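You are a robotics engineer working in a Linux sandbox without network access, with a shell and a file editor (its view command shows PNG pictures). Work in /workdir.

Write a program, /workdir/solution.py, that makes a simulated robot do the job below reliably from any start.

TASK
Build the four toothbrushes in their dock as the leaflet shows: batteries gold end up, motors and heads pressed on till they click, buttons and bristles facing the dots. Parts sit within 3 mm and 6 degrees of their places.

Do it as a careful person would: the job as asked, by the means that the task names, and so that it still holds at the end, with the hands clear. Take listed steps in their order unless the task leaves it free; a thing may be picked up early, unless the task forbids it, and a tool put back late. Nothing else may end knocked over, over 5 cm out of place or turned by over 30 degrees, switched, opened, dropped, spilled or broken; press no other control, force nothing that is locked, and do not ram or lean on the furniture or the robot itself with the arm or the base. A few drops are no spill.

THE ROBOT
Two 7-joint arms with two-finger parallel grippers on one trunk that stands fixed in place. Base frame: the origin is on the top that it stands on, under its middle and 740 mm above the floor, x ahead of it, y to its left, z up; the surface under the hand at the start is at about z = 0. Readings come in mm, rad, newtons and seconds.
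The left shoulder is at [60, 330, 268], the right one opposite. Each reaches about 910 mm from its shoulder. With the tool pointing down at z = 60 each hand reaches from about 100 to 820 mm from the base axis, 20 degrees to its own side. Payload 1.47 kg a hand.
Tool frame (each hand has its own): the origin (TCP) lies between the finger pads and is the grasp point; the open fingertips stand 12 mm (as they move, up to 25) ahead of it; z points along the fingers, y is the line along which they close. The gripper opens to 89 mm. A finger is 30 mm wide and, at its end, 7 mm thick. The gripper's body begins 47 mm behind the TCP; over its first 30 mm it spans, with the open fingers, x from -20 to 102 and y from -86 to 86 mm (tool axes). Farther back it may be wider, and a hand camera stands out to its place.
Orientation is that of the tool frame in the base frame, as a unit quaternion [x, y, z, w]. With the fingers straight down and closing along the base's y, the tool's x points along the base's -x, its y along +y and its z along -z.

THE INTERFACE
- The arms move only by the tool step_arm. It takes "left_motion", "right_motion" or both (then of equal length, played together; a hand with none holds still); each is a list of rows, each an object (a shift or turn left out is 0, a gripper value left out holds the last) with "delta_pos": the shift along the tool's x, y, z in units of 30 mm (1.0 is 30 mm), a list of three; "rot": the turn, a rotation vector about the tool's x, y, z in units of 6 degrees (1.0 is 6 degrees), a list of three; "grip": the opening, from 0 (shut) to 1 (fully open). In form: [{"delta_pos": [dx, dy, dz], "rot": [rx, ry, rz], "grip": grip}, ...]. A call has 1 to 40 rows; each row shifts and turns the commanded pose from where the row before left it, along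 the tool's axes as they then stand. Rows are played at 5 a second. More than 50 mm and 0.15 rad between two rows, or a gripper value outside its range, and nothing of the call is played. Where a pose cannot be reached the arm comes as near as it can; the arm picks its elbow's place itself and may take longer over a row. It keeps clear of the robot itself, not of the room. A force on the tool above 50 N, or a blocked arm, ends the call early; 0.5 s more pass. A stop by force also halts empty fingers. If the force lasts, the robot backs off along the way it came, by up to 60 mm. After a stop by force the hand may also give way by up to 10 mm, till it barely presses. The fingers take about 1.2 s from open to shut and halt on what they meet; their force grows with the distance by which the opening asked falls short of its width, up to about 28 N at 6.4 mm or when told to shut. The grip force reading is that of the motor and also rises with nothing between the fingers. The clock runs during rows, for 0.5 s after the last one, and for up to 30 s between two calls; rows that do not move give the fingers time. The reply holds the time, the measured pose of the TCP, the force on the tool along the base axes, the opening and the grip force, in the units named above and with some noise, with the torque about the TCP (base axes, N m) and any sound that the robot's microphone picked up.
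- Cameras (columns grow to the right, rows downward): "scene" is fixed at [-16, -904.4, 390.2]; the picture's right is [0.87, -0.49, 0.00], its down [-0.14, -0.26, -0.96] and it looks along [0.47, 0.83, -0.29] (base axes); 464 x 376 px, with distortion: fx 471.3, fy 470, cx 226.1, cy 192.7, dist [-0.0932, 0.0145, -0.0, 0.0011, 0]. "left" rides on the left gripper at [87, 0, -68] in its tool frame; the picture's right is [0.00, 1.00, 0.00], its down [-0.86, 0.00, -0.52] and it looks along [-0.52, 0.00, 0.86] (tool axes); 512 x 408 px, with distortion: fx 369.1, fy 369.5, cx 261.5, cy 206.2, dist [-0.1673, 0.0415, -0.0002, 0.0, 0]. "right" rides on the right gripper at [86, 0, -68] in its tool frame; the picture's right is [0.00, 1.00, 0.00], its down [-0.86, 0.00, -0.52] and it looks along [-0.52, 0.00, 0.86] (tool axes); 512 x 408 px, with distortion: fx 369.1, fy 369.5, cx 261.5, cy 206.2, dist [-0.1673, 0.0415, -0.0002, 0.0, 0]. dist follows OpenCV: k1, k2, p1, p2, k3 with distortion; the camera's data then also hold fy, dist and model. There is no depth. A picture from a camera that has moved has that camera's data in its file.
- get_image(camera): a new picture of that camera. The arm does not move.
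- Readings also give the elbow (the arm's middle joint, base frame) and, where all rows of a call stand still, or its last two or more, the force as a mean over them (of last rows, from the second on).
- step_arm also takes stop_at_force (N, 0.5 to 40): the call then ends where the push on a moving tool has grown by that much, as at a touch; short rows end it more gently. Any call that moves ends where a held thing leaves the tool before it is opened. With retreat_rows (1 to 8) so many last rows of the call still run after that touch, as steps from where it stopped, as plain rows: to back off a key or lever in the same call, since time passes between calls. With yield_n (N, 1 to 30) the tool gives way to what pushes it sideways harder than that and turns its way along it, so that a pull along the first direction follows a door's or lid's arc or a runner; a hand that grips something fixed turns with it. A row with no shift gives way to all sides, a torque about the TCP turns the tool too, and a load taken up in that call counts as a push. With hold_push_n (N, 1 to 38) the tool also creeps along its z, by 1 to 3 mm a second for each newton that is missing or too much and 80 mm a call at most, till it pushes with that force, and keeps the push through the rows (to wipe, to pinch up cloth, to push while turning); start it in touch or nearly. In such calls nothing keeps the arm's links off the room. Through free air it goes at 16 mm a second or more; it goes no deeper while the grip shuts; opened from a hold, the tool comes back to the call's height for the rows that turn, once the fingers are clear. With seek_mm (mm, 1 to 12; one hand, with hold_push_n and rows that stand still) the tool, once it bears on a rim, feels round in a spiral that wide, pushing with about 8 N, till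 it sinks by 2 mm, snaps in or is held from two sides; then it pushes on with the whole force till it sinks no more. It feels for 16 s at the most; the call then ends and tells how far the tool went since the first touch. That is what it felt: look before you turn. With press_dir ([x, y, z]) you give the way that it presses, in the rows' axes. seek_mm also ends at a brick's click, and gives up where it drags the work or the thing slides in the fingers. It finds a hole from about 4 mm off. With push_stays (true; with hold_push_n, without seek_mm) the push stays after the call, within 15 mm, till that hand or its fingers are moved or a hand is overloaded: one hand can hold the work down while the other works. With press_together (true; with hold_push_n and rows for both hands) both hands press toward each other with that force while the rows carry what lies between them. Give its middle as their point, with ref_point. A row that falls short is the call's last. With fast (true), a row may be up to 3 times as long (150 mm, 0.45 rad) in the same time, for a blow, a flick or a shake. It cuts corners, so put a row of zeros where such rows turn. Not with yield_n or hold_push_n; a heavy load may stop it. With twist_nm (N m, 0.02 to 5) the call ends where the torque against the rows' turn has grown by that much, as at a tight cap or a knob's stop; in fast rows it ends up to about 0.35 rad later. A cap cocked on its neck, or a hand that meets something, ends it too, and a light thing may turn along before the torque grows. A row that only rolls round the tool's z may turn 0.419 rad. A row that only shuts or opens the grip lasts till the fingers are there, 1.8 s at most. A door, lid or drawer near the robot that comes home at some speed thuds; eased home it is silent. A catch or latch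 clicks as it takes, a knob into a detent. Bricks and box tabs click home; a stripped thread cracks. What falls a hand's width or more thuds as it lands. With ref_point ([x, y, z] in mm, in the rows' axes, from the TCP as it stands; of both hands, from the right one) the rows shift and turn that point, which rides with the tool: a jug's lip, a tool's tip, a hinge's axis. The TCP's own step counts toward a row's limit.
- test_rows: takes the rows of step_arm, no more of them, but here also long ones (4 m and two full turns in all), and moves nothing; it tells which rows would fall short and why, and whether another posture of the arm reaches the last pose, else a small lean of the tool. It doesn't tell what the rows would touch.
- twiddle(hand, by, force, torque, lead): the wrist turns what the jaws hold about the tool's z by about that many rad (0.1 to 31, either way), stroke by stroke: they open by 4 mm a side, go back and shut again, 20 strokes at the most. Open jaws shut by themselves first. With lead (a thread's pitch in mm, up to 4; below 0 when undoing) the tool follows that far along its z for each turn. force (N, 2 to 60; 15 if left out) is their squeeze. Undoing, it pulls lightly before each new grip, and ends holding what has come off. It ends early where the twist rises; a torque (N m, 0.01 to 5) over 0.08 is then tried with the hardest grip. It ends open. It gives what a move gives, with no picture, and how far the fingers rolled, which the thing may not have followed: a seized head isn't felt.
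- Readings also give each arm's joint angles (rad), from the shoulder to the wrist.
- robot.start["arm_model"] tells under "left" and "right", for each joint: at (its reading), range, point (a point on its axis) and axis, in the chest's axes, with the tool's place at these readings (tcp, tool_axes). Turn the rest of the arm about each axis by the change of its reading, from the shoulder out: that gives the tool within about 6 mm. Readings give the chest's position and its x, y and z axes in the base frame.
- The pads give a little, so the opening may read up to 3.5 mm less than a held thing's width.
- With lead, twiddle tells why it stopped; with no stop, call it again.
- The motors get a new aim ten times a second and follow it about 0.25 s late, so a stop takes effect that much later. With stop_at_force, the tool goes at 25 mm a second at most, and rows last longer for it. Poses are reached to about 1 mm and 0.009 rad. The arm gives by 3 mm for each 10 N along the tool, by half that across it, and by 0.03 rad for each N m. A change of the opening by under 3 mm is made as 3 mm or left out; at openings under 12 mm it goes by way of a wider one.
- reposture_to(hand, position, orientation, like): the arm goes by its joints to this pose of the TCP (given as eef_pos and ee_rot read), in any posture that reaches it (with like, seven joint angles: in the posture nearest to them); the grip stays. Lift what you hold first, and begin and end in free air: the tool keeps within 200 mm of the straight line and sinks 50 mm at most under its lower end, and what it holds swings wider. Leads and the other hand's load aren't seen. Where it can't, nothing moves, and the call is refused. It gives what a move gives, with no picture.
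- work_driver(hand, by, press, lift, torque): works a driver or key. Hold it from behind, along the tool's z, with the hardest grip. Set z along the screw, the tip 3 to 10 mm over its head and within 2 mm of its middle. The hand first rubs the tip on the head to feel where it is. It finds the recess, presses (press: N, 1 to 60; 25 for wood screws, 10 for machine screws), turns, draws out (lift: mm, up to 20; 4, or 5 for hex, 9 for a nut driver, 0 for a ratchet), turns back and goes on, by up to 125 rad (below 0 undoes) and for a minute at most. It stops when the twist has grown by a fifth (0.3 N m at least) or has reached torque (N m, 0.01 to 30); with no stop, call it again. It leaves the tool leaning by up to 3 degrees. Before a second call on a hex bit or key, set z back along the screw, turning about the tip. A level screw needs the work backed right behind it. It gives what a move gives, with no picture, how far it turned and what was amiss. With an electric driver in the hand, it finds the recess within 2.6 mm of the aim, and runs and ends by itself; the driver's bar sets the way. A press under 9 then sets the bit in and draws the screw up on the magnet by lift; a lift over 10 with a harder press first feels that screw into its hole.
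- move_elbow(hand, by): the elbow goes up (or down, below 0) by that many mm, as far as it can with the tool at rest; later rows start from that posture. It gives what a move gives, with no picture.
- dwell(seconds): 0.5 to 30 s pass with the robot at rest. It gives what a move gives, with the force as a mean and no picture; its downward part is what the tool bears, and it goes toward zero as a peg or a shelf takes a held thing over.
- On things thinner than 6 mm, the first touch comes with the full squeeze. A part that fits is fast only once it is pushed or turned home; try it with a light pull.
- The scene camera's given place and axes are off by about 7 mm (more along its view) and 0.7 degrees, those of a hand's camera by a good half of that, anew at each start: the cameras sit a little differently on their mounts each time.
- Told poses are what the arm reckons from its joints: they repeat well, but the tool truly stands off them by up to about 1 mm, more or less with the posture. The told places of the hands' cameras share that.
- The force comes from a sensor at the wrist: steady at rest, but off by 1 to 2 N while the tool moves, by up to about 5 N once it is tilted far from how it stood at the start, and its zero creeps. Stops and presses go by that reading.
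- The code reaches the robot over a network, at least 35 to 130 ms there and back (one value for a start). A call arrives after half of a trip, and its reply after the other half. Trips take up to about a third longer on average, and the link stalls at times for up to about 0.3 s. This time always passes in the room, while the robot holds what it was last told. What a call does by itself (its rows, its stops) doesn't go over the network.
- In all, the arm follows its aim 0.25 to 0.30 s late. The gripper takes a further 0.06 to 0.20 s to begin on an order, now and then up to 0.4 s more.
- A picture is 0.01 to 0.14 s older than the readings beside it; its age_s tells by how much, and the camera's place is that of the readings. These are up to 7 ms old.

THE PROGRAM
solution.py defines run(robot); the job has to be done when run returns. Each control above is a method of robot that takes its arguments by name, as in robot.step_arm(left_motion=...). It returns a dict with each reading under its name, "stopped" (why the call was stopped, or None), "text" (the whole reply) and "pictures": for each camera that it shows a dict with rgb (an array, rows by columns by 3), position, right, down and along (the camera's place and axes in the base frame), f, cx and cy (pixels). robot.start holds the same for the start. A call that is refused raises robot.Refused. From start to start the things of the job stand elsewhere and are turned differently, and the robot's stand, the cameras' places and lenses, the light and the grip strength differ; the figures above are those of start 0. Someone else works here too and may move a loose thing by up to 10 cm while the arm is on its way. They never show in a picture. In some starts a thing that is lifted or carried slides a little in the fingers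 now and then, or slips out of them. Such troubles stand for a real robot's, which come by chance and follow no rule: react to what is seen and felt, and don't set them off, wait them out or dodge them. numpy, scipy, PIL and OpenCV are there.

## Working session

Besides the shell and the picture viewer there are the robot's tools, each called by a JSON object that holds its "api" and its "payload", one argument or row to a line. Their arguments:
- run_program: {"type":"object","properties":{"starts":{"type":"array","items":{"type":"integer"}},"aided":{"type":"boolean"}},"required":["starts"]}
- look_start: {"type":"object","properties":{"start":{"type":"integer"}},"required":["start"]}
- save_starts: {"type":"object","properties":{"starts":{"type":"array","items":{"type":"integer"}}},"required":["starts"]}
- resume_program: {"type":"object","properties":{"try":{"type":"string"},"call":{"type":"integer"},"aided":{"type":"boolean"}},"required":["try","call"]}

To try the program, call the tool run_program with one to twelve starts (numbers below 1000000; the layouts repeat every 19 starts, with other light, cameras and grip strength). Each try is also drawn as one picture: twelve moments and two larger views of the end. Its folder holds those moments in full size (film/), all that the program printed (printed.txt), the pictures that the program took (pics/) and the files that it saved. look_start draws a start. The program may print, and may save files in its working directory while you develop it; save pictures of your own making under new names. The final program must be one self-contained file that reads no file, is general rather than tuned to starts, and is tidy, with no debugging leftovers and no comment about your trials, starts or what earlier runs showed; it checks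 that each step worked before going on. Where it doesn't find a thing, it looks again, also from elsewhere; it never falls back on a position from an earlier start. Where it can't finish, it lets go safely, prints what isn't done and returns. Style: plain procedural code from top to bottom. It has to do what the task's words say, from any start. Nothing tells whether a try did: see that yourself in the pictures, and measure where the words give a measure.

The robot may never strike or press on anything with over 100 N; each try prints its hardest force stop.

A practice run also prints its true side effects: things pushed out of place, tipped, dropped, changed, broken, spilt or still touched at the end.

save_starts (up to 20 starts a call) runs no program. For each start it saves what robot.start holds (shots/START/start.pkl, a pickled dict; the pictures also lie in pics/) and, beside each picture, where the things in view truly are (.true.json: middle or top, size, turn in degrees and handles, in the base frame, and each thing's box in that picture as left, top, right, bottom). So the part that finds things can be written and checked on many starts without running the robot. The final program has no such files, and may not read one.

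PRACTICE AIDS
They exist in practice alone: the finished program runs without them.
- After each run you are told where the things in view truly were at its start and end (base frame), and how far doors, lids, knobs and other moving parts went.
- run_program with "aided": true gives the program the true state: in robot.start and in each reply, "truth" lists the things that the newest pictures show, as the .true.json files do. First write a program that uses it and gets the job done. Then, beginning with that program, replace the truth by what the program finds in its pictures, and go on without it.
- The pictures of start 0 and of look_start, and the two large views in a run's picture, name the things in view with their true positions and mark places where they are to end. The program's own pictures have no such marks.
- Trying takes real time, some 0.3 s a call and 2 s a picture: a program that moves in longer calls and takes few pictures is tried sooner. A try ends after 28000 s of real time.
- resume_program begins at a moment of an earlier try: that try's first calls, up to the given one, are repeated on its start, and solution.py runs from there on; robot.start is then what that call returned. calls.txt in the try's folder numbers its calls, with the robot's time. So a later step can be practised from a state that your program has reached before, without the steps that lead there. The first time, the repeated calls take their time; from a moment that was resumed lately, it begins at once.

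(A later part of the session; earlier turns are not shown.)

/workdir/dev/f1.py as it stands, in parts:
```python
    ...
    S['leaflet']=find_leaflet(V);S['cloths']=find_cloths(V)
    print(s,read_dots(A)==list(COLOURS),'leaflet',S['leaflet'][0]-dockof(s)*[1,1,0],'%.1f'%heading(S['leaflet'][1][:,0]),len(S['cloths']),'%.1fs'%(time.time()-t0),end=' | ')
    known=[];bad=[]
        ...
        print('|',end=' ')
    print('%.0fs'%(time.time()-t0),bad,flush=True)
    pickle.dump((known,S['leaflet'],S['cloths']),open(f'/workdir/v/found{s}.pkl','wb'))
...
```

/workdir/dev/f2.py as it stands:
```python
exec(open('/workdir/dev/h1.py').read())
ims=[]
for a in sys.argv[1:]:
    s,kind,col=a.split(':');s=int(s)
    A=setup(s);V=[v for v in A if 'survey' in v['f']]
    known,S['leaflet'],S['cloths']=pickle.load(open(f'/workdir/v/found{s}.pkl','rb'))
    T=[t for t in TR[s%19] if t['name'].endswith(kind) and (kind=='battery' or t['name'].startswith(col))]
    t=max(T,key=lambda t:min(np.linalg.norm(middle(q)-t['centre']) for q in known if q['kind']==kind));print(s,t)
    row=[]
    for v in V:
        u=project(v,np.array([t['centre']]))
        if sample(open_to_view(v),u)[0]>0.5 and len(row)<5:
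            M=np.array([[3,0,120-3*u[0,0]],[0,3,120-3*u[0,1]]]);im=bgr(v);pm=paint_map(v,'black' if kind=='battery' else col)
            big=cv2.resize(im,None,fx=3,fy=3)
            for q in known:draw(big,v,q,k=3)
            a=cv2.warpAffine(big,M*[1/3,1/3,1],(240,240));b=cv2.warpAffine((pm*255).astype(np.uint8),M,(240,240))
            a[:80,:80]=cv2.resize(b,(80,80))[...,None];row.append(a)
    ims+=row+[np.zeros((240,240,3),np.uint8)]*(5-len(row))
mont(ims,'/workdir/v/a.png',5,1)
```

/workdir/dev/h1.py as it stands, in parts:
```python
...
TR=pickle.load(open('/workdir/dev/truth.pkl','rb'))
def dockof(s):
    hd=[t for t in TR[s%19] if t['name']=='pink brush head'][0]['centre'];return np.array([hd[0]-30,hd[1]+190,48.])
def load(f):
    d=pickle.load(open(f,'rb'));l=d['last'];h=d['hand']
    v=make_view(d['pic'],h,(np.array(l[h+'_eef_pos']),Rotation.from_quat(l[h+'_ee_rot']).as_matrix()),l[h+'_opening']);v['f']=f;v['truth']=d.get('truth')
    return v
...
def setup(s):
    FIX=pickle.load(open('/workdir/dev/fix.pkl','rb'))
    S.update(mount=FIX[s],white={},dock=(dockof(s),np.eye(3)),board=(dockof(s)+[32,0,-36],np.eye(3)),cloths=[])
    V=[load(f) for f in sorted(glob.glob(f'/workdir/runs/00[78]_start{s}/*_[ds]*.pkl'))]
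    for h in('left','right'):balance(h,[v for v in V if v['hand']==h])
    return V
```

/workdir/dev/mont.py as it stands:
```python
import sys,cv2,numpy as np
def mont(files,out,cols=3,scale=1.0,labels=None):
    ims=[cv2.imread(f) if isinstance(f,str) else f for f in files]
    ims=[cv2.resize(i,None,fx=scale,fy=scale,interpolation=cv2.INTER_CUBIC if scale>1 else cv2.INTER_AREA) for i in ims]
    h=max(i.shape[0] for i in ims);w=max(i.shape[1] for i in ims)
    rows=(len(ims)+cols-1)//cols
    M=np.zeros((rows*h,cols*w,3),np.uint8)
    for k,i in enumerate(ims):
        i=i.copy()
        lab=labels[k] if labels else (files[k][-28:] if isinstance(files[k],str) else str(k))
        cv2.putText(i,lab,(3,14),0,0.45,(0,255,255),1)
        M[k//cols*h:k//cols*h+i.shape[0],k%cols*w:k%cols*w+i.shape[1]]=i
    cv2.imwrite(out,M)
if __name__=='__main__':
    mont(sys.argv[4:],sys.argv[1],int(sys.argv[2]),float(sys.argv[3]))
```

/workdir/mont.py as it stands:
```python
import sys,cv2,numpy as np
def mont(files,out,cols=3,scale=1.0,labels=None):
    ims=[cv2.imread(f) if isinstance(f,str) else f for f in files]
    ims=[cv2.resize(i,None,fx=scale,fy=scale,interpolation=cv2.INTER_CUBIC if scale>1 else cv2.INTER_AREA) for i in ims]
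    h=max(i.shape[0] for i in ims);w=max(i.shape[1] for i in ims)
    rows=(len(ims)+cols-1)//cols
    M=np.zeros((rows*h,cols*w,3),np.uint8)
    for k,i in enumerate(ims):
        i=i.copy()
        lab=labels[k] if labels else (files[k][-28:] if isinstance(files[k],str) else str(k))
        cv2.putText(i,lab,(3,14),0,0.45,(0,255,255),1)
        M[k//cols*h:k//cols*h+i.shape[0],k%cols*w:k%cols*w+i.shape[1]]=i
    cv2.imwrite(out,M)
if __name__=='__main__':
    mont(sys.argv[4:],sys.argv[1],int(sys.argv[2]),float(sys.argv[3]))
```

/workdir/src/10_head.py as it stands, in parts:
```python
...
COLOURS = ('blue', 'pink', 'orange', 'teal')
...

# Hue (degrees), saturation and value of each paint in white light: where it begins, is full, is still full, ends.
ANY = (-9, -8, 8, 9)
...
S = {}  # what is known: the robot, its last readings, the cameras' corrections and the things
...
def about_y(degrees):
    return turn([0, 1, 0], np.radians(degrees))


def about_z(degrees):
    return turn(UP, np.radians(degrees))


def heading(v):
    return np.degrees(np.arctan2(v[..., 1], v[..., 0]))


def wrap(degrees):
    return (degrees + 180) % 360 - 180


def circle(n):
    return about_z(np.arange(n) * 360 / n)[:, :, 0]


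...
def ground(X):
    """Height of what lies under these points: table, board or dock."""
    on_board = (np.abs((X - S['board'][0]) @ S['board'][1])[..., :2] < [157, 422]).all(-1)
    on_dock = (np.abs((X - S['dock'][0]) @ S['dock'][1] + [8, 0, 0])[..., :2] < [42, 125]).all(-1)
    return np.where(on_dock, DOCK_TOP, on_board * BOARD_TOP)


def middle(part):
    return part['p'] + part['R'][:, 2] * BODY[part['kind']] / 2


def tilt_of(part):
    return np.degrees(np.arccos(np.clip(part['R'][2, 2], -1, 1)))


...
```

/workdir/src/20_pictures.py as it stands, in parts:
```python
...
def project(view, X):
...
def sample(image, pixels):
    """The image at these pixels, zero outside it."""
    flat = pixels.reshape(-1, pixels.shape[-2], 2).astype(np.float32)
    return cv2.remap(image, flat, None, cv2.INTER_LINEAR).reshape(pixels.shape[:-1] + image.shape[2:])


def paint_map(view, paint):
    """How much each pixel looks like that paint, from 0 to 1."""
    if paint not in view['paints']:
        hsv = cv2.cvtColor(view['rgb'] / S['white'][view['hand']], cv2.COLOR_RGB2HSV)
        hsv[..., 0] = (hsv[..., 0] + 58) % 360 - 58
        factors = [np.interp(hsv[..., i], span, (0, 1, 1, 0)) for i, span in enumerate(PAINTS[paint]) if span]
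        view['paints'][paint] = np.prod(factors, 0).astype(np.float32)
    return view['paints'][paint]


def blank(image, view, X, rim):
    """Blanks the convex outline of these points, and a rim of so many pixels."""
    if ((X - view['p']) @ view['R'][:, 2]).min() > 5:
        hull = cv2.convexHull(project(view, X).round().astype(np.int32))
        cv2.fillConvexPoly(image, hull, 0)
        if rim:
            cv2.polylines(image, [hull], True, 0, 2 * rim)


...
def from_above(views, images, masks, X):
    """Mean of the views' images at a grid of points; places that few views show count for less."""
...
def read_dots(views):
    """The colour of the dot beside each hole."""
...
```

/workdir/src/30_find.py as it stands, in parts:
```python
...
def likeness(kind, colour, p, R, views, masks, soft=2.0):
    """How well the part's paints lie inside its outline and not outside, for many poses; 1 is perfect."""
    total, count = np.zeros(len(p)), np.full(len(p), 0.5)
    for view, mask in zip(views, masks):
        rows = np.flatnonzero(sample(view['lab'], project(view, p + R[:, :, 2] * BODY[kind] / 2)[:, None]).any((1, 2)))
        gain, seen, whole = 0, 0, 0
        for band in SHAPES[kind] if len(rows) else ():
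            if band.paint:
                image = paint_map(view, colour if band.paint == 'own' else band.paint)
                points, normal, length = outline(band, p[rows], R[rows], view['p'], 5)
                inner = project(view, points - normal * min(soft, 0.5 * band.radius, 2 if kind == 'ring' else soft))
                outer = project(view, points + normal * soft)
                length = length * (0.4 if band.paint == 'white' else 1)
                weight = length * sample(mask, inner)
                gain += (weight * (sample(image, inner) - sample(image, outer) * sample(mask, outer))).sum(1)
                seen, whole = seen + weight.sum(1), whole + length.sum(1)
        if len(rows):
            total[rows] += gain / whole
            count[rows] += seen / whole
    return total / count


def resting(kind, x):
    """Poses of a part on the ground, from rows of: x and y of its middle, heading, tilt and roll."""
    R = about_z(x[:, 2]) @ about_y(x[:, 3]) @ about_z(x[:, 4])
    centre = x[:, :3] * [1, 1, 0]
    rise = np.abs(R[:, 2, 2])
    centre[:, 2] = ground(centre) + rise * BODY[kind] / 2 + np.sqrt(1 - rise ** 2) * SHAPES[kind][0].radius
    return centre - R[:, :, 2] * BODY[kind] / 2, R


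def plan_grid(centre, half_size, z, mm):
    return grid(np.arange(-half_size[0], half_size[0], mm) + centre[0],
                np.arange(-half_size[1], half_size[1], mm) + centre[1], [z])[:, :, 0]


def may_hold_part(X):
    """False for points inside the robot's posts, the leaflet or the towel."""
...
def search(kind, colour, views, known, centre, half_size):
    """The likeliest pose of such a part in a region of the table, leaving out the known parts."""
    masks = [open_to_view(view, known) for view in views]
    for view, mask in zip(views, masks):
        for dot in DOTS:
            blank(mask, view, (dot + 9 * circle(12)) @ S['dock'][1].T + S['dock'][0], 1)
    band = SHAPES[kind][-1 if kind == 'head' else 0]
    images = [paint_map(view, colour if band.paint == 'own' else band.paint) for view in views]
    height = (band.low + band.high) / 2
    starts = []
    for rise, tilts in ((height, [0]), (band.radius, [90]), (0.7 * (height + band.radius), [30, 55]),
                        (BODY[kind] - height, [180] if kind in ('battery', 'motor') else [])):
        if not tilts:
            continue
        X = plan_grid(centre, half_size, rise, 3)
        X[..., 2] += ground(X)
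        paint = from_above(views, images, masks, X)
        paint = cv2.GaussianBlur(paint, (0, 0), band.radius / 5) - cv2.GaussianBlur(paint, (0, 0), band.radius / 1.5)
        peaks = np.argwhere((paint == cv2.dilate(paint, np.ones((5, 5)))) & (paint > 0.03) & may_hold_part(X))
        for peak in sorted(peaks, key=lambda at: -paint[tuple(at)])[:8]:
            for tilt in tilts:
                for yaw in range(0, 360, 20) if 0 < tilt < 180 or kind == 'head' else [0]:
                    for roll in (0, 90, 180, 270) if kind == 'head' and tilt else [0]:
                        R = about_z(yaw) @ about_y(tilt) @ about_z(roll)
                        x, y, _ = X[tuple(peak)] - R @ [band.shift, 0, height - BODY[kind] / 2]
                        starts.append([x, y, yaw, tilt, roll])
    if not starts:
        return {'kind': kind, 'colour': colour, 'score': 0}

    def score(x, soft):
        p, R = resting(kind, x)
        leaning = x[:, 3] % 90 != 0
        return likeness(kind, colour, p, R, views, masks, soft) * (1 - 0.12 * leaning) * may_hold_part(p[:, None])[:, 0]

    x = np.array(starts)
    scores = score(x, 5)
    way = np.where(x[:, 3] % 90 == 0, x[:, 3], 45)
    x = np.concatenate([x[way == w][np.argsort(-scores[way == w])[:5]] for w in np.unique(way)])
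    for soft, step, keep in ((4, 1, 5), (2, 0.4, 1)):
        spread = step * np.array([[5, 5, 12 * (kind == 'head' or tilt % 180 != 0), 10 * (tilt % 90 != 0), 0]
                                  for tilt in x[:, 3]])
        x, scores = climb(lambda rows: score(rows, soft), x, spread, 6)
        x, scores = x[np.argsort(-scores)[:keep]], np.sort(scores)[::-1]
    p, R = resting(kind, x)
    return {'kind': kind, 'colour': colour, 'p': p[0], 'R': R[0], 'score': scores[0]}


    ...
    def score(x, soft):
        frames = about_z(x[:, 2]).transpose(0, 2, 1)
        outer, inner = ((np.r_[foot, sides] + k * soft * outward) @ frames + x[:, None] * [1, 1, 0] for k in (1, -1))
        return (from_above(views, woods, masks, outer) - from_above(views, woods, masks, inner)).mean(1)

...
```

View /workdir/v/a.png

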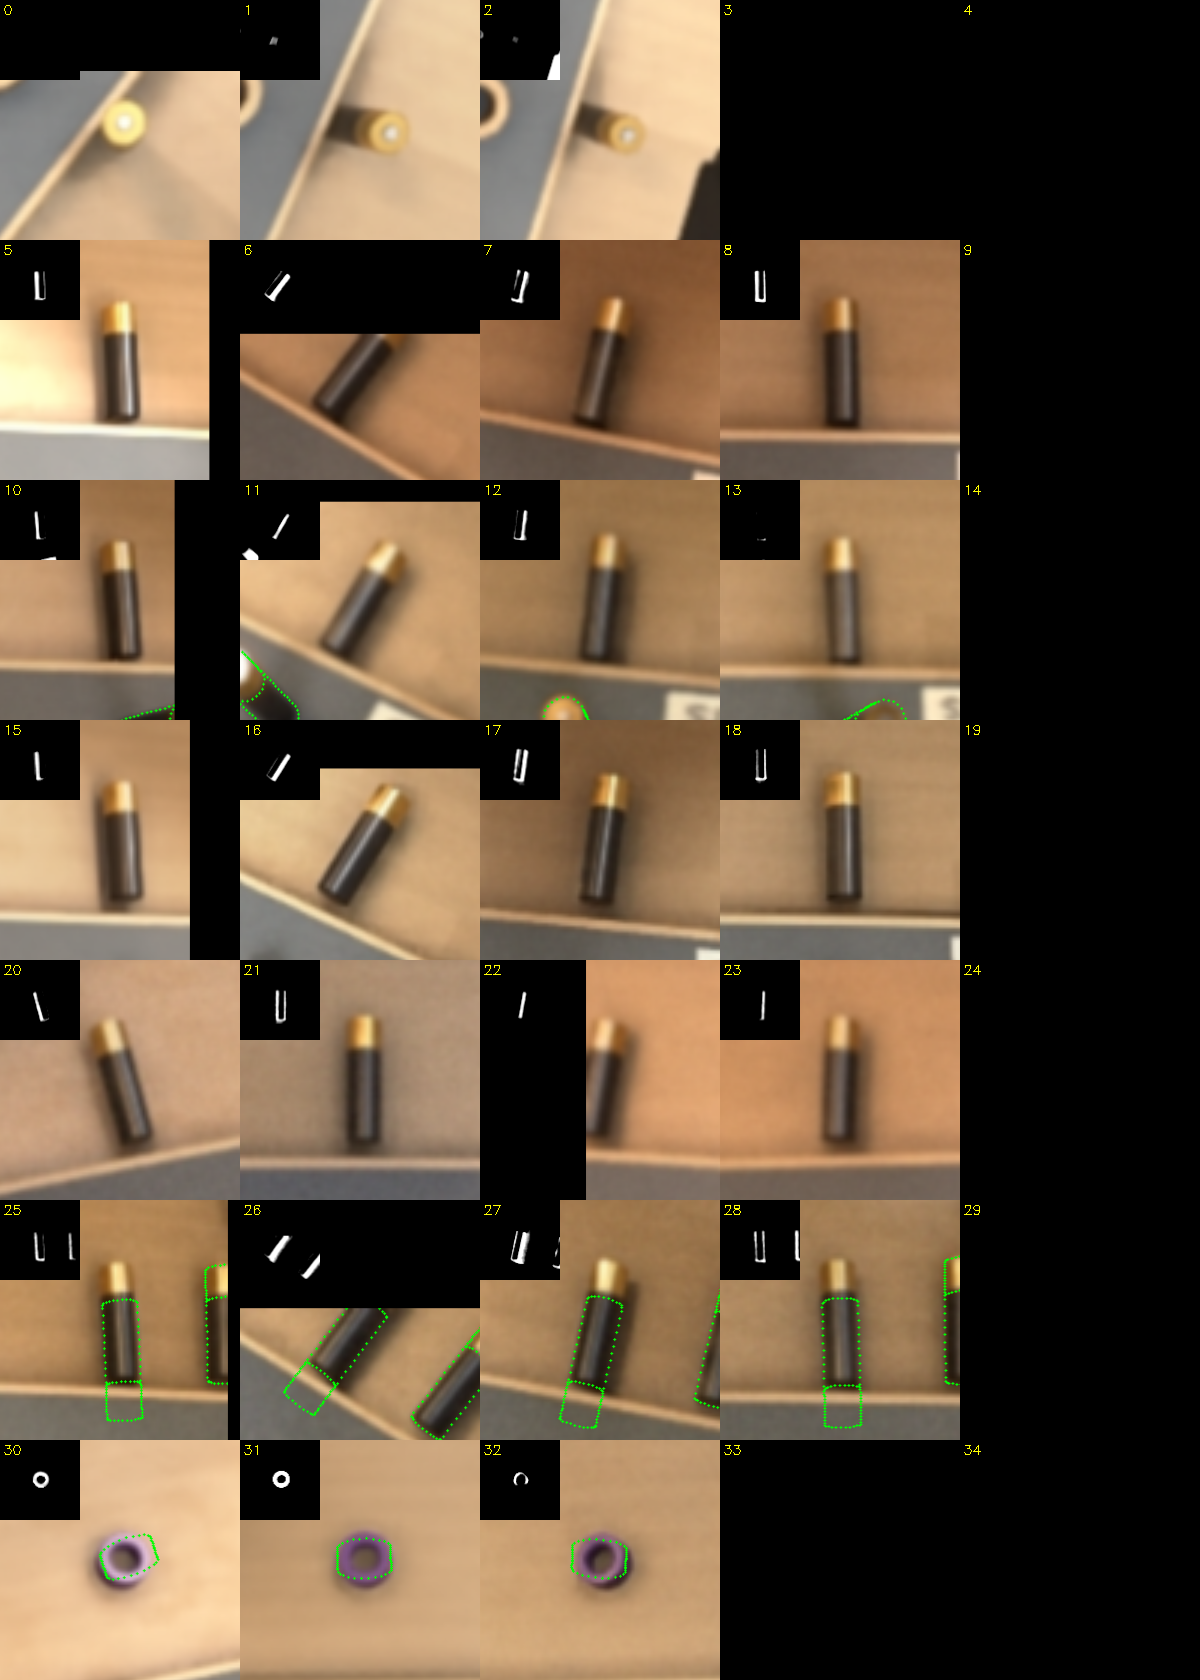

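```bash
cd /workdir && python3 - <<'E'
s=open('src/10_head.py').read()
a=s.index("# Hue (degrees)");b=s.index("S = {}")
s=s[:a]+'''# The ranges of hue, saturation and value of each paint in white light.
PAINTS = {
    'blue': ((211, 225), (.45, 1), (.2, 9)),
    'teal': ((163, 190), (.42, 1), (.2, 9)),
    'green': ((88, 135), (.32, 1), (.2, 9)),
    'purple': ((257, 285), (.32, 1), (.22, 9)),
    'pink': ((-32, -3), (.24, .42), (.38, 9)),
    'red': ((-5, 8), (.52, 1), (.26, 9)),
    'orange': ((16, 24), (.60, 1), (.28, 9)),
    'yellow': ((45, 58), (.50, 1), (.5, 9)),
    'gold': ((36, 44), (.48, 1), (.3, 9)),
    'wood': ((27, 38), (.24, .5), (.45, 9)),
    'black': ((-180, 180), (0, 1), (0, .18)),
    'white': ((-180, 180), (0, .12), (.78, 9)),
}

'''+s[b:]
open('src/10_head.py','w').write(s)
s=open('src/20_pictures.py').read()
a=s.index("def paint_map");b=s.index("def blank")
s=s[:a]+'''def unlike(view, paint):
    """How far each pixel's colour is from that paint: 0 within its ranges, about 0.5 for quite another colour."""
    if paint not in view['paints']:
        hue, saturation, value = cv2.split(cv2.cvtColor(view['rgb'] / S['white'][view['hand']], cv2.COLOR_RGB2HSV))
        hues, saturations, values = PAINTS[paint]
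        angle = np.radians(np.maximum(np.abs(wrap(hue - sum(hues) / 2)) - (hues[1] - hues[0]) / 2, 0))
        along, across = saturation * np.cos(angle), saturation * np.sin(angle)
        view['paints'][paint] = np.sqrt((along - np.clip(along, *saturations)) ** 2 + (1.5 * across) ** 2
                                        + (value - np.clip(value, *values)) ** 2).astype(np.float16)
    return view['paints'][paint].astype(np.float32)


def paint_map(view, paint):
    """How much each pixel looks like that paint, from 0 to 1."""
    return np.clip(1 - unlike(view, paint) / {'black': 0.35, 'wood': 0.12}.get(paint, 0.2), 0, 1)


'''+s[b:]
s=s.replace("""(1.5 * across) ** 2
                                        + (value - np.clip(value, *values)) ** 2).astype(np.float16)
    return view['paints'][paint].astype(np.float32)""","""(1.5 * across) ** 2
                                        + (value - np.clip(value, *values)) ** 2).astype(np.float32)
    return view['paints'][paint]""")
open('src/20_pictures.py','w').write(s)
s=open('src/30_find.py').read()
s=s.replace("image = paint_map(view, colour if band.paint == 'own' else band.paint)\n                points","image = unlike(view, colour if band.paint == 'own' else band.paint)\n                points")
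s=s.replace("""                weight = length * sample(mask, inner)
                gain += (weight * (sample(image, inner) - sample(image, outer) * sample(mask, outer))).sum(1)
""","""                weight = length * sample(mask, inner)
                inside, outside = sample(image, inner), 0.4 + (sample(image, outer) - 0.4) * sample(mask, outer)
                gain += (weight * (outside - inside) / (outside + 2 * inside + 0.08)).sum(1)
""")
open('src/30_find.py','w').write(s)
s=open('dev/f1.py').read()
s=s.replace("    print('%.0fs'%(time.time()-t0),bad","""    print('false',[int(100*search(k,c,V,known,S['board'][0],(400,620))['score']) for k,c in(('handle','orange'),('motor','orange'),('head','orange'),('ring','yellow'),('ring','red'),('battery','gold'))],end=' ')
    print('%.0fs'%(time.time()-t0),bad""").replace("print(s,read_dots(A)==list(COLOURS),'leaflet',S['leaflet'][0]-dockof(s)*[1,1,0],'%.1f'%heading(S['leaflet'][1][:,0]),len(S['cloths']),'%.1fs'%(time.time()-t0),end=' | ')","print(s,read_dots(A)==list(COLOURS),(S['leaflet'][0]-dockof(s))[:2].round(),len(S['cloths']),end=' | ')")
open('dev/f1.py','w').write(s)
E
cat > dev/f1.sh <<'E'
(python3 dev/f1.py 19 20 21 22 23 24 25 26 27 28 > v/o1.txt 2>&1 &  python3 dev/f1.py 29 30 31 32 33 34 35 36 37 > v/o2.txt 2>&1; wait); cat v/o1.txt v/o2.txt
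E
bash dev/f1.sh
```

```text
19 True [227.  17.] 1 | 57 45 71 57 | 57 50 57 57 | 32 29 30 29 | 55 61 47 66 | 43 42 39 14 | false [12, 6, 17, 14, 7, 13] 15s ['gold battery e12 tilt 180/0 sc 0.14']
20 True [232.   2.] 2 | 59 48 53 54 | 58 58 65 50 | 35 29 34 30 | 43 56 56 56 | 40 35 20 16 | false [11, 10, 12, 14, 5, 15] 15s ['gold battery e344 tilt 90/0 sc 0.21', 'gold battery e568 tilt 29/0 sc 0.17']
21 True [229.  32.] 1 | 53 62 71 58 | 55 46 60 48 | 33 29 30 29 | 62 58 54 53 | 41 36 31 13 | false [14, 9, 16, 12, 8, 12] 14s ['gold battery e115 tilt 90/0 sc 0.13']
22 True [231.   4.] 1 | 54 57 52 56 | 58 53 45 62 | 33 32 33 31 | 69 70 64 60 | 42 33 27 23 | false [11, 11, 14, 11, 7, 32] 15s ['gold battery e12 tilt 38/0 sc 0.23']
23 True [232.   2.] 1 | 62 54 68 48 | 57 42 54 53 | 32 26 29 24 | 42 60 44 58 | 38 32 10 11 | false [14, 11, 16, 17, 5, 33] 14s ['pink motor e5 tilt 90/85 sc 0.42', 'gold battery e159 tilt 90/0 sc 0.11', 'gold battery e322 tilt 20/0 sc 0.11']
24 True [225.   0.] 1 | 64 56 61 50 | 62 56 58 58 | 33 30 32 28 | 41 67 52 61 | 45 35 27 18 | false [12, 5, 12, 16, 5, 27] 15s ['purple ring e1 tilt 90/43 sc 0.52', 'gold battery e247 tilt 0/0 sc 0.19']
25 True [230.   1.] 1 | 55 57 50 48 | 62 36 29 49 | 34 26 30 30 | 54 70 55 37 | 45 39 37 13 | false [12, 10, 14, 13, 6, 17] 15s ['orange motor e18 tilt 62/90 sc 0.29', 'purple ring e5 tilt 90/0 sc 0.56', 'gold battery e347 tilt 90/0 sc 0.14']
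26 True [229.  -3.] 1 | 49 52 63 52 | 63 52 57 58 | 31 31 33 27 | 51 51 60 57 | 43 41 25 15 | false [11, 12, 18, 10, 6, 17] 14s ['green ring e6 tilt 43/0 sc 0.52', 'gold battery e13 tilt 33/0 sc 0.15']
27 True [211.  28.] 1 | 53 54 51 56 | 62 55 51 61 | 36 33 34 30 | 64 61 53 41 | 42 42 19 16 | false [10, 4, 19, 11, 4, 14] 15s ['purple ring e1 tilt 90/50 sc 0.53', 'gold battery e498 tilt 32/0 sc 0.20', 'gold battery e15 tilt 46/0 sc 0.17']
28 True [226. -16.] 1 | 57 55 59 61 | 58 54 55 56 | 37 34 33 30 | 71 55 50 46 | 36 36 36 15 | false [14, 8, 18, 13, 7, 13] 14s ['gold battery e142 tilt 90/0 sc 0.15']
29 True [229.   0.] 1 | 51 47 64 47 | 60 55 60 58 | 33 30 31 25 | 63 51 52 42 | 40 41 35 33 | false [14, 13, 13, 9, 3, 16] 15s ['purple ring e5 tilt 90/0 sc 0.53']
30 True [230.  29.] 1 | 60 54 63 59 | 57 55 64 54 | 36 33 31 27 | 70 50 46 49 | 46 32 29 14 | false [15, 11, 16, 16, 9, 27] 15s ['gold battery e103 tilt 35/0 sc 0.14']
31 True [214.   1.] 1 | 60 62 58 54 | 63 54 64 52 | 35 33 35 33 | 50 61 61 70 | 45 43 41 33 | false [13, 8, 13, 7, 5, 18] 13s []
32 True [229.   2.] 1 | 52 62 57 54 | 61 57 54 53 | 34 32 33 28 | 57 65 43 64 | 42 33 32 16 | false [13, 11, 13, 18, 7, 11] 14s ['gold battery e75 tilt 90/0 sc 0.16']
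33 True [232. -22.] 1 | 59 52 43 58 | 52 55 62 47 | 31 32 32 26 | 67 64 54 50 | 42 41 16 14 | false [15, 6, 16, 13, 5, 28] 15s ['orange handle e4 tilt 5/0 sc 0.43', 'purple ring e2 tilt 90/50 sc 0.54', 'gold battery e409 tilt 90/0 sc 0.17', 'gold battery e61 tilt 180/0 sc 0.15']
34 True [234.  32.] 1 | 50 53 55 55 | 48 50 51 60 | 34 30 31 29 | 43 51 39 65 | 46 43 38 14 | false [12, 8, 15, 12, 8, 11] 15s ['green ring e6 tilt 90/0 sc 0.52', 'purple ring e6 tilt 90/0 sc 0.40', 'gold battery e38 tilt 0/0 sc 0.14']
35 True [226.  29.] 1 | 59 51 33 60 | 45 56 64 45 | 34 32 32 28 | 40 62 56 71 | 44 34 32 22 | false [7, 6, 14, 9, 4, 17] 14s ['yellow ring e2 tilt 70/90 sc 0.40']
36 True [214. -16.] 1 | 61 50 54 43 | 56 44 64 36 | 33 29 30 28 | 61 55 47 54 | 39 37 14 12 | false [9, 7, 9, 12, 5, 30] 14s ['gold battery e161 tilt 90/0 sc 0.14', 'gold battery e154 tilt 90/90 sc 0.12']
37 True [231.   1.] 1 | 59 57 46 57 | 46 49 63 46 | 32 30 32 31 | 61 50 62 50 | 42 36 35 31 | false [15, 17, 15, 9, 6, 20] 15s ['orange handle e14 tilt 72/90 sc 0.46', 'teal motor e12 tilt 90/90 sc 0.47', 'red ring e6 tilt 90/0 sc 0.50']
```

```bash
cd /workdir && python3 - <<'E'
s=open('src/30_find.py').read()
a=s.index("    band = SHAPES[kind][-1 if");b=s.index("    if not starts:")
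s=s[:a]+'''    band = SHAPES[kind][-1 if kind == 'head' else 0]
    height = (band.low + band.high) / 2
    plan = plan_grid(centre, half_size, 0, 3)
    plan[..., 2] = ground(plan)

    def layer(band, z):
        images = [paint_map(view, colour if band.paint == 'own' else band.paint) for view in views]
        paint = from_above(views, images, masks, plan + z * UP)
        return cv2.GaussianBlur(paint, (0, 0), band.radius / 5) - cv2.GaussianBlur(paint, (0, 0), band.radius / 1.5)

    standing = layer(band, height) + (layer(SHAPES[kind][1], 44) if kind == 'battery' else 0)
    ways = [(standing, [0], 20), (layer(band, band.radius), [90], 14), (layer(band, 0.7 * (height + band.radius)), [30, 55], 5)]
    if kind in ('battery', 'motor'):
        ways.append((layer(band, BODY[kind] - height), [180], 8))
    starts = []
    for paint, tilts, count in ways:
        peaks = np.argwhere((paint == cv2.dilate(paint, np.ones((5, 5)))) & (paint > 0.03) & may_hold_part(plan))
        peaks = plan[tuple(peaks[np.argsort(-paint[tuple(peaks.T)])[:count]].T)]
        for tilt in tilts:
            yaws = range(0, 360, 20) if 0 < tilt < 180 or kind == 'head' else [0]
            for yaw, roll in itertools.product(yaws, (0, 90, 180, 270) if kind == 'head' and tilt else [0]):
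                offset = about_z(yaw) @ about_y(tilt) @ about_z(roll) @ [band.shift, 0, height - BODY[kind] / 2]
                starts += [[x, y, yaw, tilt, roll] for x, y, _ in peaks - offset]
'''+s[b:]
s=s.replace("""    for soft, step, keep in ((4, 1, 5), (2, 0.4, 1)):""","""    for soft, step, keep in ((3.5, 1, 8), (2, 0.4, 1)):""").replace("scores = score(x, 5)","scores = score(x, 4)").replace("[:5]] for w in","[:6]] for w in")
s=s.replace("inner = project(view, points - normal * min(soft, 0.5 * band.radius, 2 if kind == 'ring' else soft))","inner = project(view, points - normal * min(soft, 0.35 * band.radius, 2 if kind == 'ring' else soft))")
open('src/30_find.py','w').write(s)
E
bash dev/f1.sh
```

```text
19 True [227.  17.] 1 | 57 45 71 57 | 57 50 57 57 | 31 29 30 28 | 55 61 47 66 | 42 42 39 37 | false [13, 6, 16, 10, 7, 13] 13s []
20 True [233.   3.] 2 | 59 48 53 54 | 58 58 65 50 | 34 29 33 30 | 43 56 56 56 | 40 35 32 20 | false [14, 9, 12, 8, 7, 15] 14s []
21 True [229.  32.] 1 | 53 62 71 58 | 55 46 60 48 | 32 28 29 28 | 62 58 54 53 | 41 40 35 31 | false [11, 9, 15, 6, 8, 13] 14s []
22 True [231.   3.] 1 | 54 57 52 56 | 58 53 45 62 | 32 32 33 30 | 69 70 64 60 | 42 39 33 27 | false [7, 12, 14, 11, 7, 15] 14s []
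23 True [232.   2.] 1 | 63 54 68 48 | 57 41 54 53 | 31 25 29 23 | 42 60 44 58 | 38 32 32 28 | false [13, 5, 15, 14, 6, 11] 12s ['pink motor e5 tilt 90/85 sc 0.42']
24 True [225.   0.] 1 | 64 56 37 50 | 62 56 58 58 | 32 30 35 28 | 41 67 52 61 | 45 35 32 27 | false [23, 15, 34, 8, 5, 18] 14s ['orange handle e21 tilt 90/90 sc 0.37', 'purple ring e1 tilt 90/43 sc 0.52']
25 True [230.   1.] 1 | 55 57 50 48 | 62 36 48 49 | 33 25 30 29 | 54 70 55 37 | 45 39 38 31 | false [14, 10, 14, 7, 6, 17] 15s ['purple ring e5 tilt 90/0 sc 0.56']
26 True [228.  -3.] 1 | 49 52 63 52 | 63 51 57 58 | 31 31 33 27 | 51 51 60 57 | 43 41 29 25 | false [13, 8, 18, 10, 6, 15] 15s ['green ring e6 tilt 43/0 sc 0.51']
27 True [211.  28.] 1 | 53 54 51 56 | 62 55 51 61 | 35 33 33 29 | 64 61 53 41 | 42 42 17 20 | false [10, 4, 18, 11, 4, 14] 15s ['purple ring e1 tilt 90/50 sc 0.53', 'gold battery e9 tilt 28/0 sc 0.17', 'gold battery e499 tilt 31/0 sc 0.21']
28 True [226. -16.] 1 | 57 55 59 61 | 58 54 55 56 | 36 33 32 30 | 70 55 50 46 | 36 36 36 30 | false [13, 8, 18, 6, 7, 14] 14s []
29 True [229.   0.] 1 | 50 47 64 47 | 60 55 60 59 | 32 29 31 25 | 63 51 53 42 | 40 40 35 33 | false [14, 13, 13, 9, 6, 21] 14s []
30 True [230.  29.] 1 | 60 54 63 60 | 57 55 64 53 | 35 33 30 27 | 70 50 46 49 | 46 43 32 29 | false [17, 11, 16, 8, 9, 17] 14s []
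31 True [214.   1.] 1 | 60 62 58 54 | 63 54 64 52 | 34 33 35 33 | 50 61 61 70 | 45 43 41 33 | false [12, 10, 12, 7, 6, 25] 13s []
32 True [229.   2.] 1 | 52 62 57 54 | 61 57 54 53 | 33 32 32 27 | 57 65 43 64 | 42 33 32 32 | false [11, 12, 14, 15, 7, 16] 14s []
33 True [232. -22.] 1 | 59 52 42 58 | 52 55 62 47 | 30 31 31 25 | 67 64 54 50 | 42 41 32 28 | false [19, 9, 15, 9, 4, 14] 14s ['orange handle e4 tilt 5/0 sc 0.43', 'purple ring e2 tilt 90/50 sc 0.54']
34 True [234.  32.] 1 | 49 53 55 55 | 48 49 51 60 | 34 29 31 28 | 43 51 44 65 | 46 43 38 33 | false [13, 8, 15, 13, 8, 14] 14s ['green ring e6 tilt 90/0 sc 0.52']
35 True [226.  29.] 1 | 59 51 39 60 | 45 56 64 45 | 34 32 31 27 | 40 62 56 71 | 44 34 32 22 | false [7, 8, 14, 9, 4, 17] 15s ['orange handle e4 tilt 5/0 sc 0.39', 'yellow ring e2 tilt 70/90 sc 0.40']
36 True [214. -16.] 1 | 61 50 54 43 | 56 44 64 36 | 33 29 29 27 | 61 55 47 54 | 39 37 30 29 | false [9, 6, 10, 8, 5, 14] 15s []
37 True [231.   1.] 1 | 59 57 66 57 | 46 49 63 46 | 32 30 32 30 | 61 50 62 52 | 42 36 35 31 | false [12, 0, 15, 10, 6, 17] 15s ['teal motor e12 tilt 90/90 sc 0.47']
```

```bash
cd /workdir && python3 dev/f2.py 24:handle:orange 27:battery: 37:motor:teal 35:handle:orange 25:motor:pink; python3 - <<'E'
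exec(open('/workdir/dev/h1.py').read())
for s in (20,27,31,29):
    A=setup(s);V=[v for v in A if 'survey' in v['f']]
    known,S['leaflet'],S['cloths']=pickle.load(open(f'v/found{s}.pkl','rb'))
    q=search('battery','gold',V,known,S['board'][0],(400,620));print(s,middle(q),tilt_of(q),q['score'],[(c.min(0),c.max(0)) for c in S['cloths']])
    if s==27:print([middle(q) for q in known[-4:]],[t['centre'] for t in TR[s%19] if 'batt' in t['name']])
E
```

```text
24 {'name': 'orange brush handle', 'centre': [508.0, 307.0, 12.0], 'size': [25.0, 25.0, 78.0], 'yaw': -107.0, 'tilt': 90, 'foot_top_z': [-2.0, 27.0]}
27 {'name': 'toothbrush battery', 'centre': [179.0, 185.0, 7.0], 'size': [14.0, 14.0, 50.0], 'yaw': 90.0, 'tilt': 90, 'foot_top_z': [-3.0, 17.0]}
37 {'name': 'teal brush motor', 'centre': [357.0, -389.0, 24.0], 'size': [25.0, 25.0, 74.0], 'yaw': 178.0, 'tilt': 90, 'foot_top_z': [10.0, 39.0], 'box': [283, 272, 315, 308]}
35 {'name': 'orange brush handle', 'centre': [509.0, 411.0, 51.0], 'size': [25.0, 25.0, 78.0], 'yaw': -175.0, 'tilt': 0, 'foot_top_z': [12.0, 90.0]}
25 {'name': 'pink brush motor', 'centre': [407.0, -246.0, 25.0], 'size': [25.0, 25.0, 74.0], 'yaw': 174.0, 'tilt': 90, 'foot_top_z': [12.0, 37.0]}
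20 [ 392.63 -306.31   19.  ] 90.0 0.15327425197051137 [(array([560.,  88.]), array([605., 130.])), (array([545., 343.]), array([749., 547.]))]
27 [320.45 378.32  19.  ] 90.0 0.16302967800960005 [(array([542., 252.]), array([755., 444.]))]
[array([296.62, 165.17,  36.25]), array([235.88, 182.88,  36.25]), array([318.9 , 355.26,  36.72]), array([ 418.28, -319.02,   36.38])] [[179.0, 185.0, 7.0], [237.0, 182.0, 37.0], [297.0, 165.0, 37.0], [317.0, 346.0, 37.0]]
31 [314.   397.57  34.5 ] 43.035575045401686 0.2563378918272706 [(array([542., 343.]), array([749., 544.]))]
29 [264.95 123.57  34.82] 41.413900951750485 0.256601203209174 [(array([495., 193.]), array([696., 391.]))]
```

View /workdir/v/a.png

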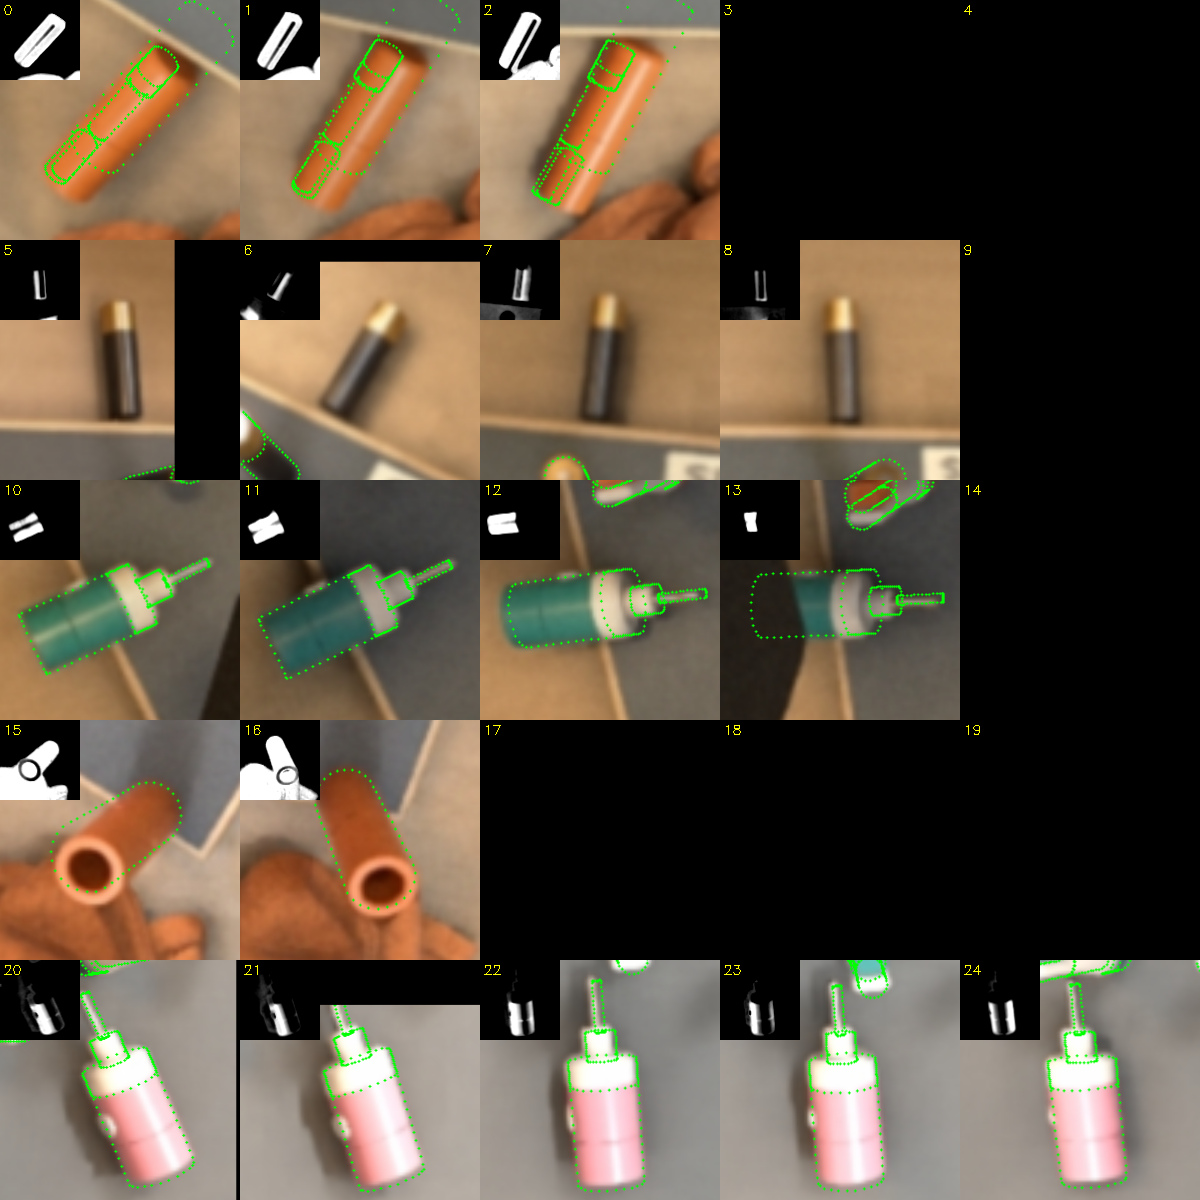

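```bash
cd /workdir && python3 - <<'E'
s=open('src/30_find.py').read()
s=s.replace('''"""Poses of a part on the ground, from rows of: x and y of its middle, heading, tilt and roll."""''','''"""Poses of a part at rest, from rows of: x and y of its middle, heading, tilt, roll and the ground's height."""''')
s=s.replace("centre[:, 2] = ground(centre) + rise","centre[:, 2] = x[:, 5] + rise")
s=s.replace("""                starts += [[x, y, yaw, tilt, roll] for x, y, _ in peaks - offset]
""","""                for spot, levels in zip(peaks - offset, grounds_near(peaks - offset)):
                    starts += [[*spot[:2], yaw, tilt, roll, level] for level in set(levels)]
""")
s=s.replace("""        leaning = x[:, 3] % 90 != 0
        return likeness(kind, colour, p, R, views, masks, soft) * (1 - 0.12 * leaning) * may_hold_part(p[:, None])[:, 0]
""","""        centres = p + R[:, :, 2] * BODY[kind] / 2
        possible = may_hold_part(centres[:, None])[:, 0] & (grounds_near(centres) == x[:, 5:]).any(1)
        doubt = np.where(x[:, 3] % 90 == 0, 0, 0.06 if kind == 'ring' else 0.25)
        return likeness(kind, colour, p, R, views, masks, soft) * (1 - doubt) * possible
""")
s=s.replace("10 * (tilt % 90 != 0), 0]","10 * (tilt % 90 != 0), 0, 0]")
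s=s.replace("""    def layer(band, z):""","""    def grounds_near(X):
        return ground(X[:, None] + (3 if kind == 'ring' else 8) * circle(4))

    def layer(band, z):""")
open('src/30_find.py','w').write(s)
s=open('src/20_pictures.py').read()
s=s.replace("{'black': 0.35, 'wood': 0.12}","{'black': 0.6, 'wood': 0.12}")
open('src/20_pictures.py','w').write(s)
E
bash dev/f1.sh
```

```text
19 True [227.  17.] 1 | 57 45 71 57 | 57 50 57 57 | 31 29 30 28 | 55 61 47 66 | 43 42 39 37 | false [24, 6, 16, 10, 7, 13] 16s []
20 True [233.   3.] 2 | 59 41 53 54 | 58 58 65 50 | 35 29 33 30 | 43 56 56 56 | 40 35 32 20 | false [12, 10, 16, 13, 6, 17] 14s ['pink handle e4 tilt 46/45 sc 0.41']
21 True [229.  32.] 1 | 53 62 71 58 | 55 46 60 48 | 32 28 29 28 | 62 58 54 52 | 41 40 35 31 | false [18, 9, 15, 7, 9, 13] 15s []
22 True [231.   4.] 1 | 54 58 52 56 | 58 53 38 62 | 32 32 33 30 | 69 70 64 60 | 42 39 33 27 | false [7, 11, 17, 11, 7, 16] 16s []
23 True [232.   2.] 1 | 63 54 68 48 | 57 42 54 53 | 31 25 29 23 | 42 60 44 59 | 38 32 33 28 | false [21, 5, 15, 14, 7, 12] 14s ['pink motor e5 tilt 90/85 sc 0.42', 'red ring e4 tilt 30/0 sc 0.60']
24 True [225.   0.] 1 | 64 56 37 50 | 62 56 59 58 | 32 30 35 28 | 41 67 52 61 | 45 35 32 27 | false [11, 12, 32, 9, 5, 13] 15s ['orange handle e19 tilt 90/90 sc 0.38', 'purple ring e1 tilt 90/43 sc 0.52']
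25 True [231.   1.] 1 | 55 57 50 48 | 62 36 48 49 | 33 25 30 29 | 54 70 57 37 | 45 39 38 31 | false [19, 9, 14, 7, 6, 22] 15s ['purple ring e5 tilt 33/0 sc 0.57']
26 True [229.  -3.] 1 | 49 52 63 52 | 63 52 57 58 | 31 30 33 27 | 51 54 60 57 | 43 41 29 25 | false [24, 8, 17, 10, 6, 15] 17s ['green ring e5 tilt 41/0 sc 0.55']
27 True [211.  28.] 1 | 53 53 51 56 | 62 55 51 61 | 35 33 33 29 | 64 61 53 41 | 42 42 29 28 | false [10, 4, 18, 11, 4, 14] 16s ['purple ring e1 tilt 90/50 sc 0.53']
28 True [226. -16.] 1 | 57 55 59 62 | 58 54 55 56 | 36 33 32 29 | 71 55 50 47 | 36 36 36 30 | false [21, 7, 18, 7, 7, 15] 15s ['red ring e3 tilt 22/0 sc 0.47']
29 True [229.   0.] 1 | 50 40 64 47 | 60 55 60 58 | 32 29 31 25 | 63 52 53 44 | 40 41 35 33 | false [20, 13, 15, 10, 6, 21] 16s ['green ring e5 tilt 37/180 sc 0.53', 'red ring e3 tilt 24/180 sc 0.44']
30 True [230.  29.] 1 | 60 54 63 60 | 57 55 64 53 | 35 33 31 27 | 70 50 46 49 | 46 43 32 29 | false [20, 11, 13, 8, 10, 16] 15s []
31 True [214.   1.] 1 | 60 62 58 54 | 63 54 64 52 | 34 33 35 33 | 50 61 61 70 | 45 43 41 33 | false [13, 10, 15, 6, 6, 14] 14s []
32 True [230.   2.] 1 | 52 62 57 54 | 61 57 54 53 | 33 32 32 27 | 57 65 43 64 | 42 33 32 31 | false [9, 11, 17, 16, 7, 21] 15s []
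33 True [232. -22.] 1 | 59 52 39 58 | 52 55 62 47 | 31 31 31 25 | 67 64 54 50 | 42 41 32 28 | false [25, 9, 18, 9, 5, 13] 16s ['purple ring e2 tilt 90/50 sc 0.54']
34 True [234.  32.] 1 | 50 53 55 55 | 48 50 51 60 | 34 29 30 28 | 43 52 44 65 | 46 43 38 33 | false [25, 8, 15, 12, 9, 14] 15s ['green ring e5 tilt 29/0 sc 0.52', 'purple ring e5 tilt 34/0 sc 0.44']
35 True [226.  29.] 1 | 59 51 34 60 | 45 56 38 31 | 34 32 31 27 | 42 62 56 71 | 44 34 32 22 | false [7, 9, 12, 9, 4, 22] 15s ['orange handle e510 tilt 90/0 sc 0.35', 'orange motor e506 tilt 180/90 sc 0.38', 'yellow ring e2 tilt 70/90 sc 0.43']
36 True [214. -16.] 1 | 61 50 54 43 | 56 37 64 36 | 33 29 29 28 | 61 55 47 54 | 39 37 30 29 | false [9, 7, 15, 9, 5, 14] 15s ['pink motor e12 tilt 90/90 sc 0.38']
37 True [231.   1.] 1 | 59 57 43 57 | 46 49 62 50 | 31 30 32 30 | 61 50 62 52 | 42 36 35 31 | false [26, 30, 32, 10, 15, 14] 16s ['orange handle e11 tilt 90/90 sc 0.43']
```

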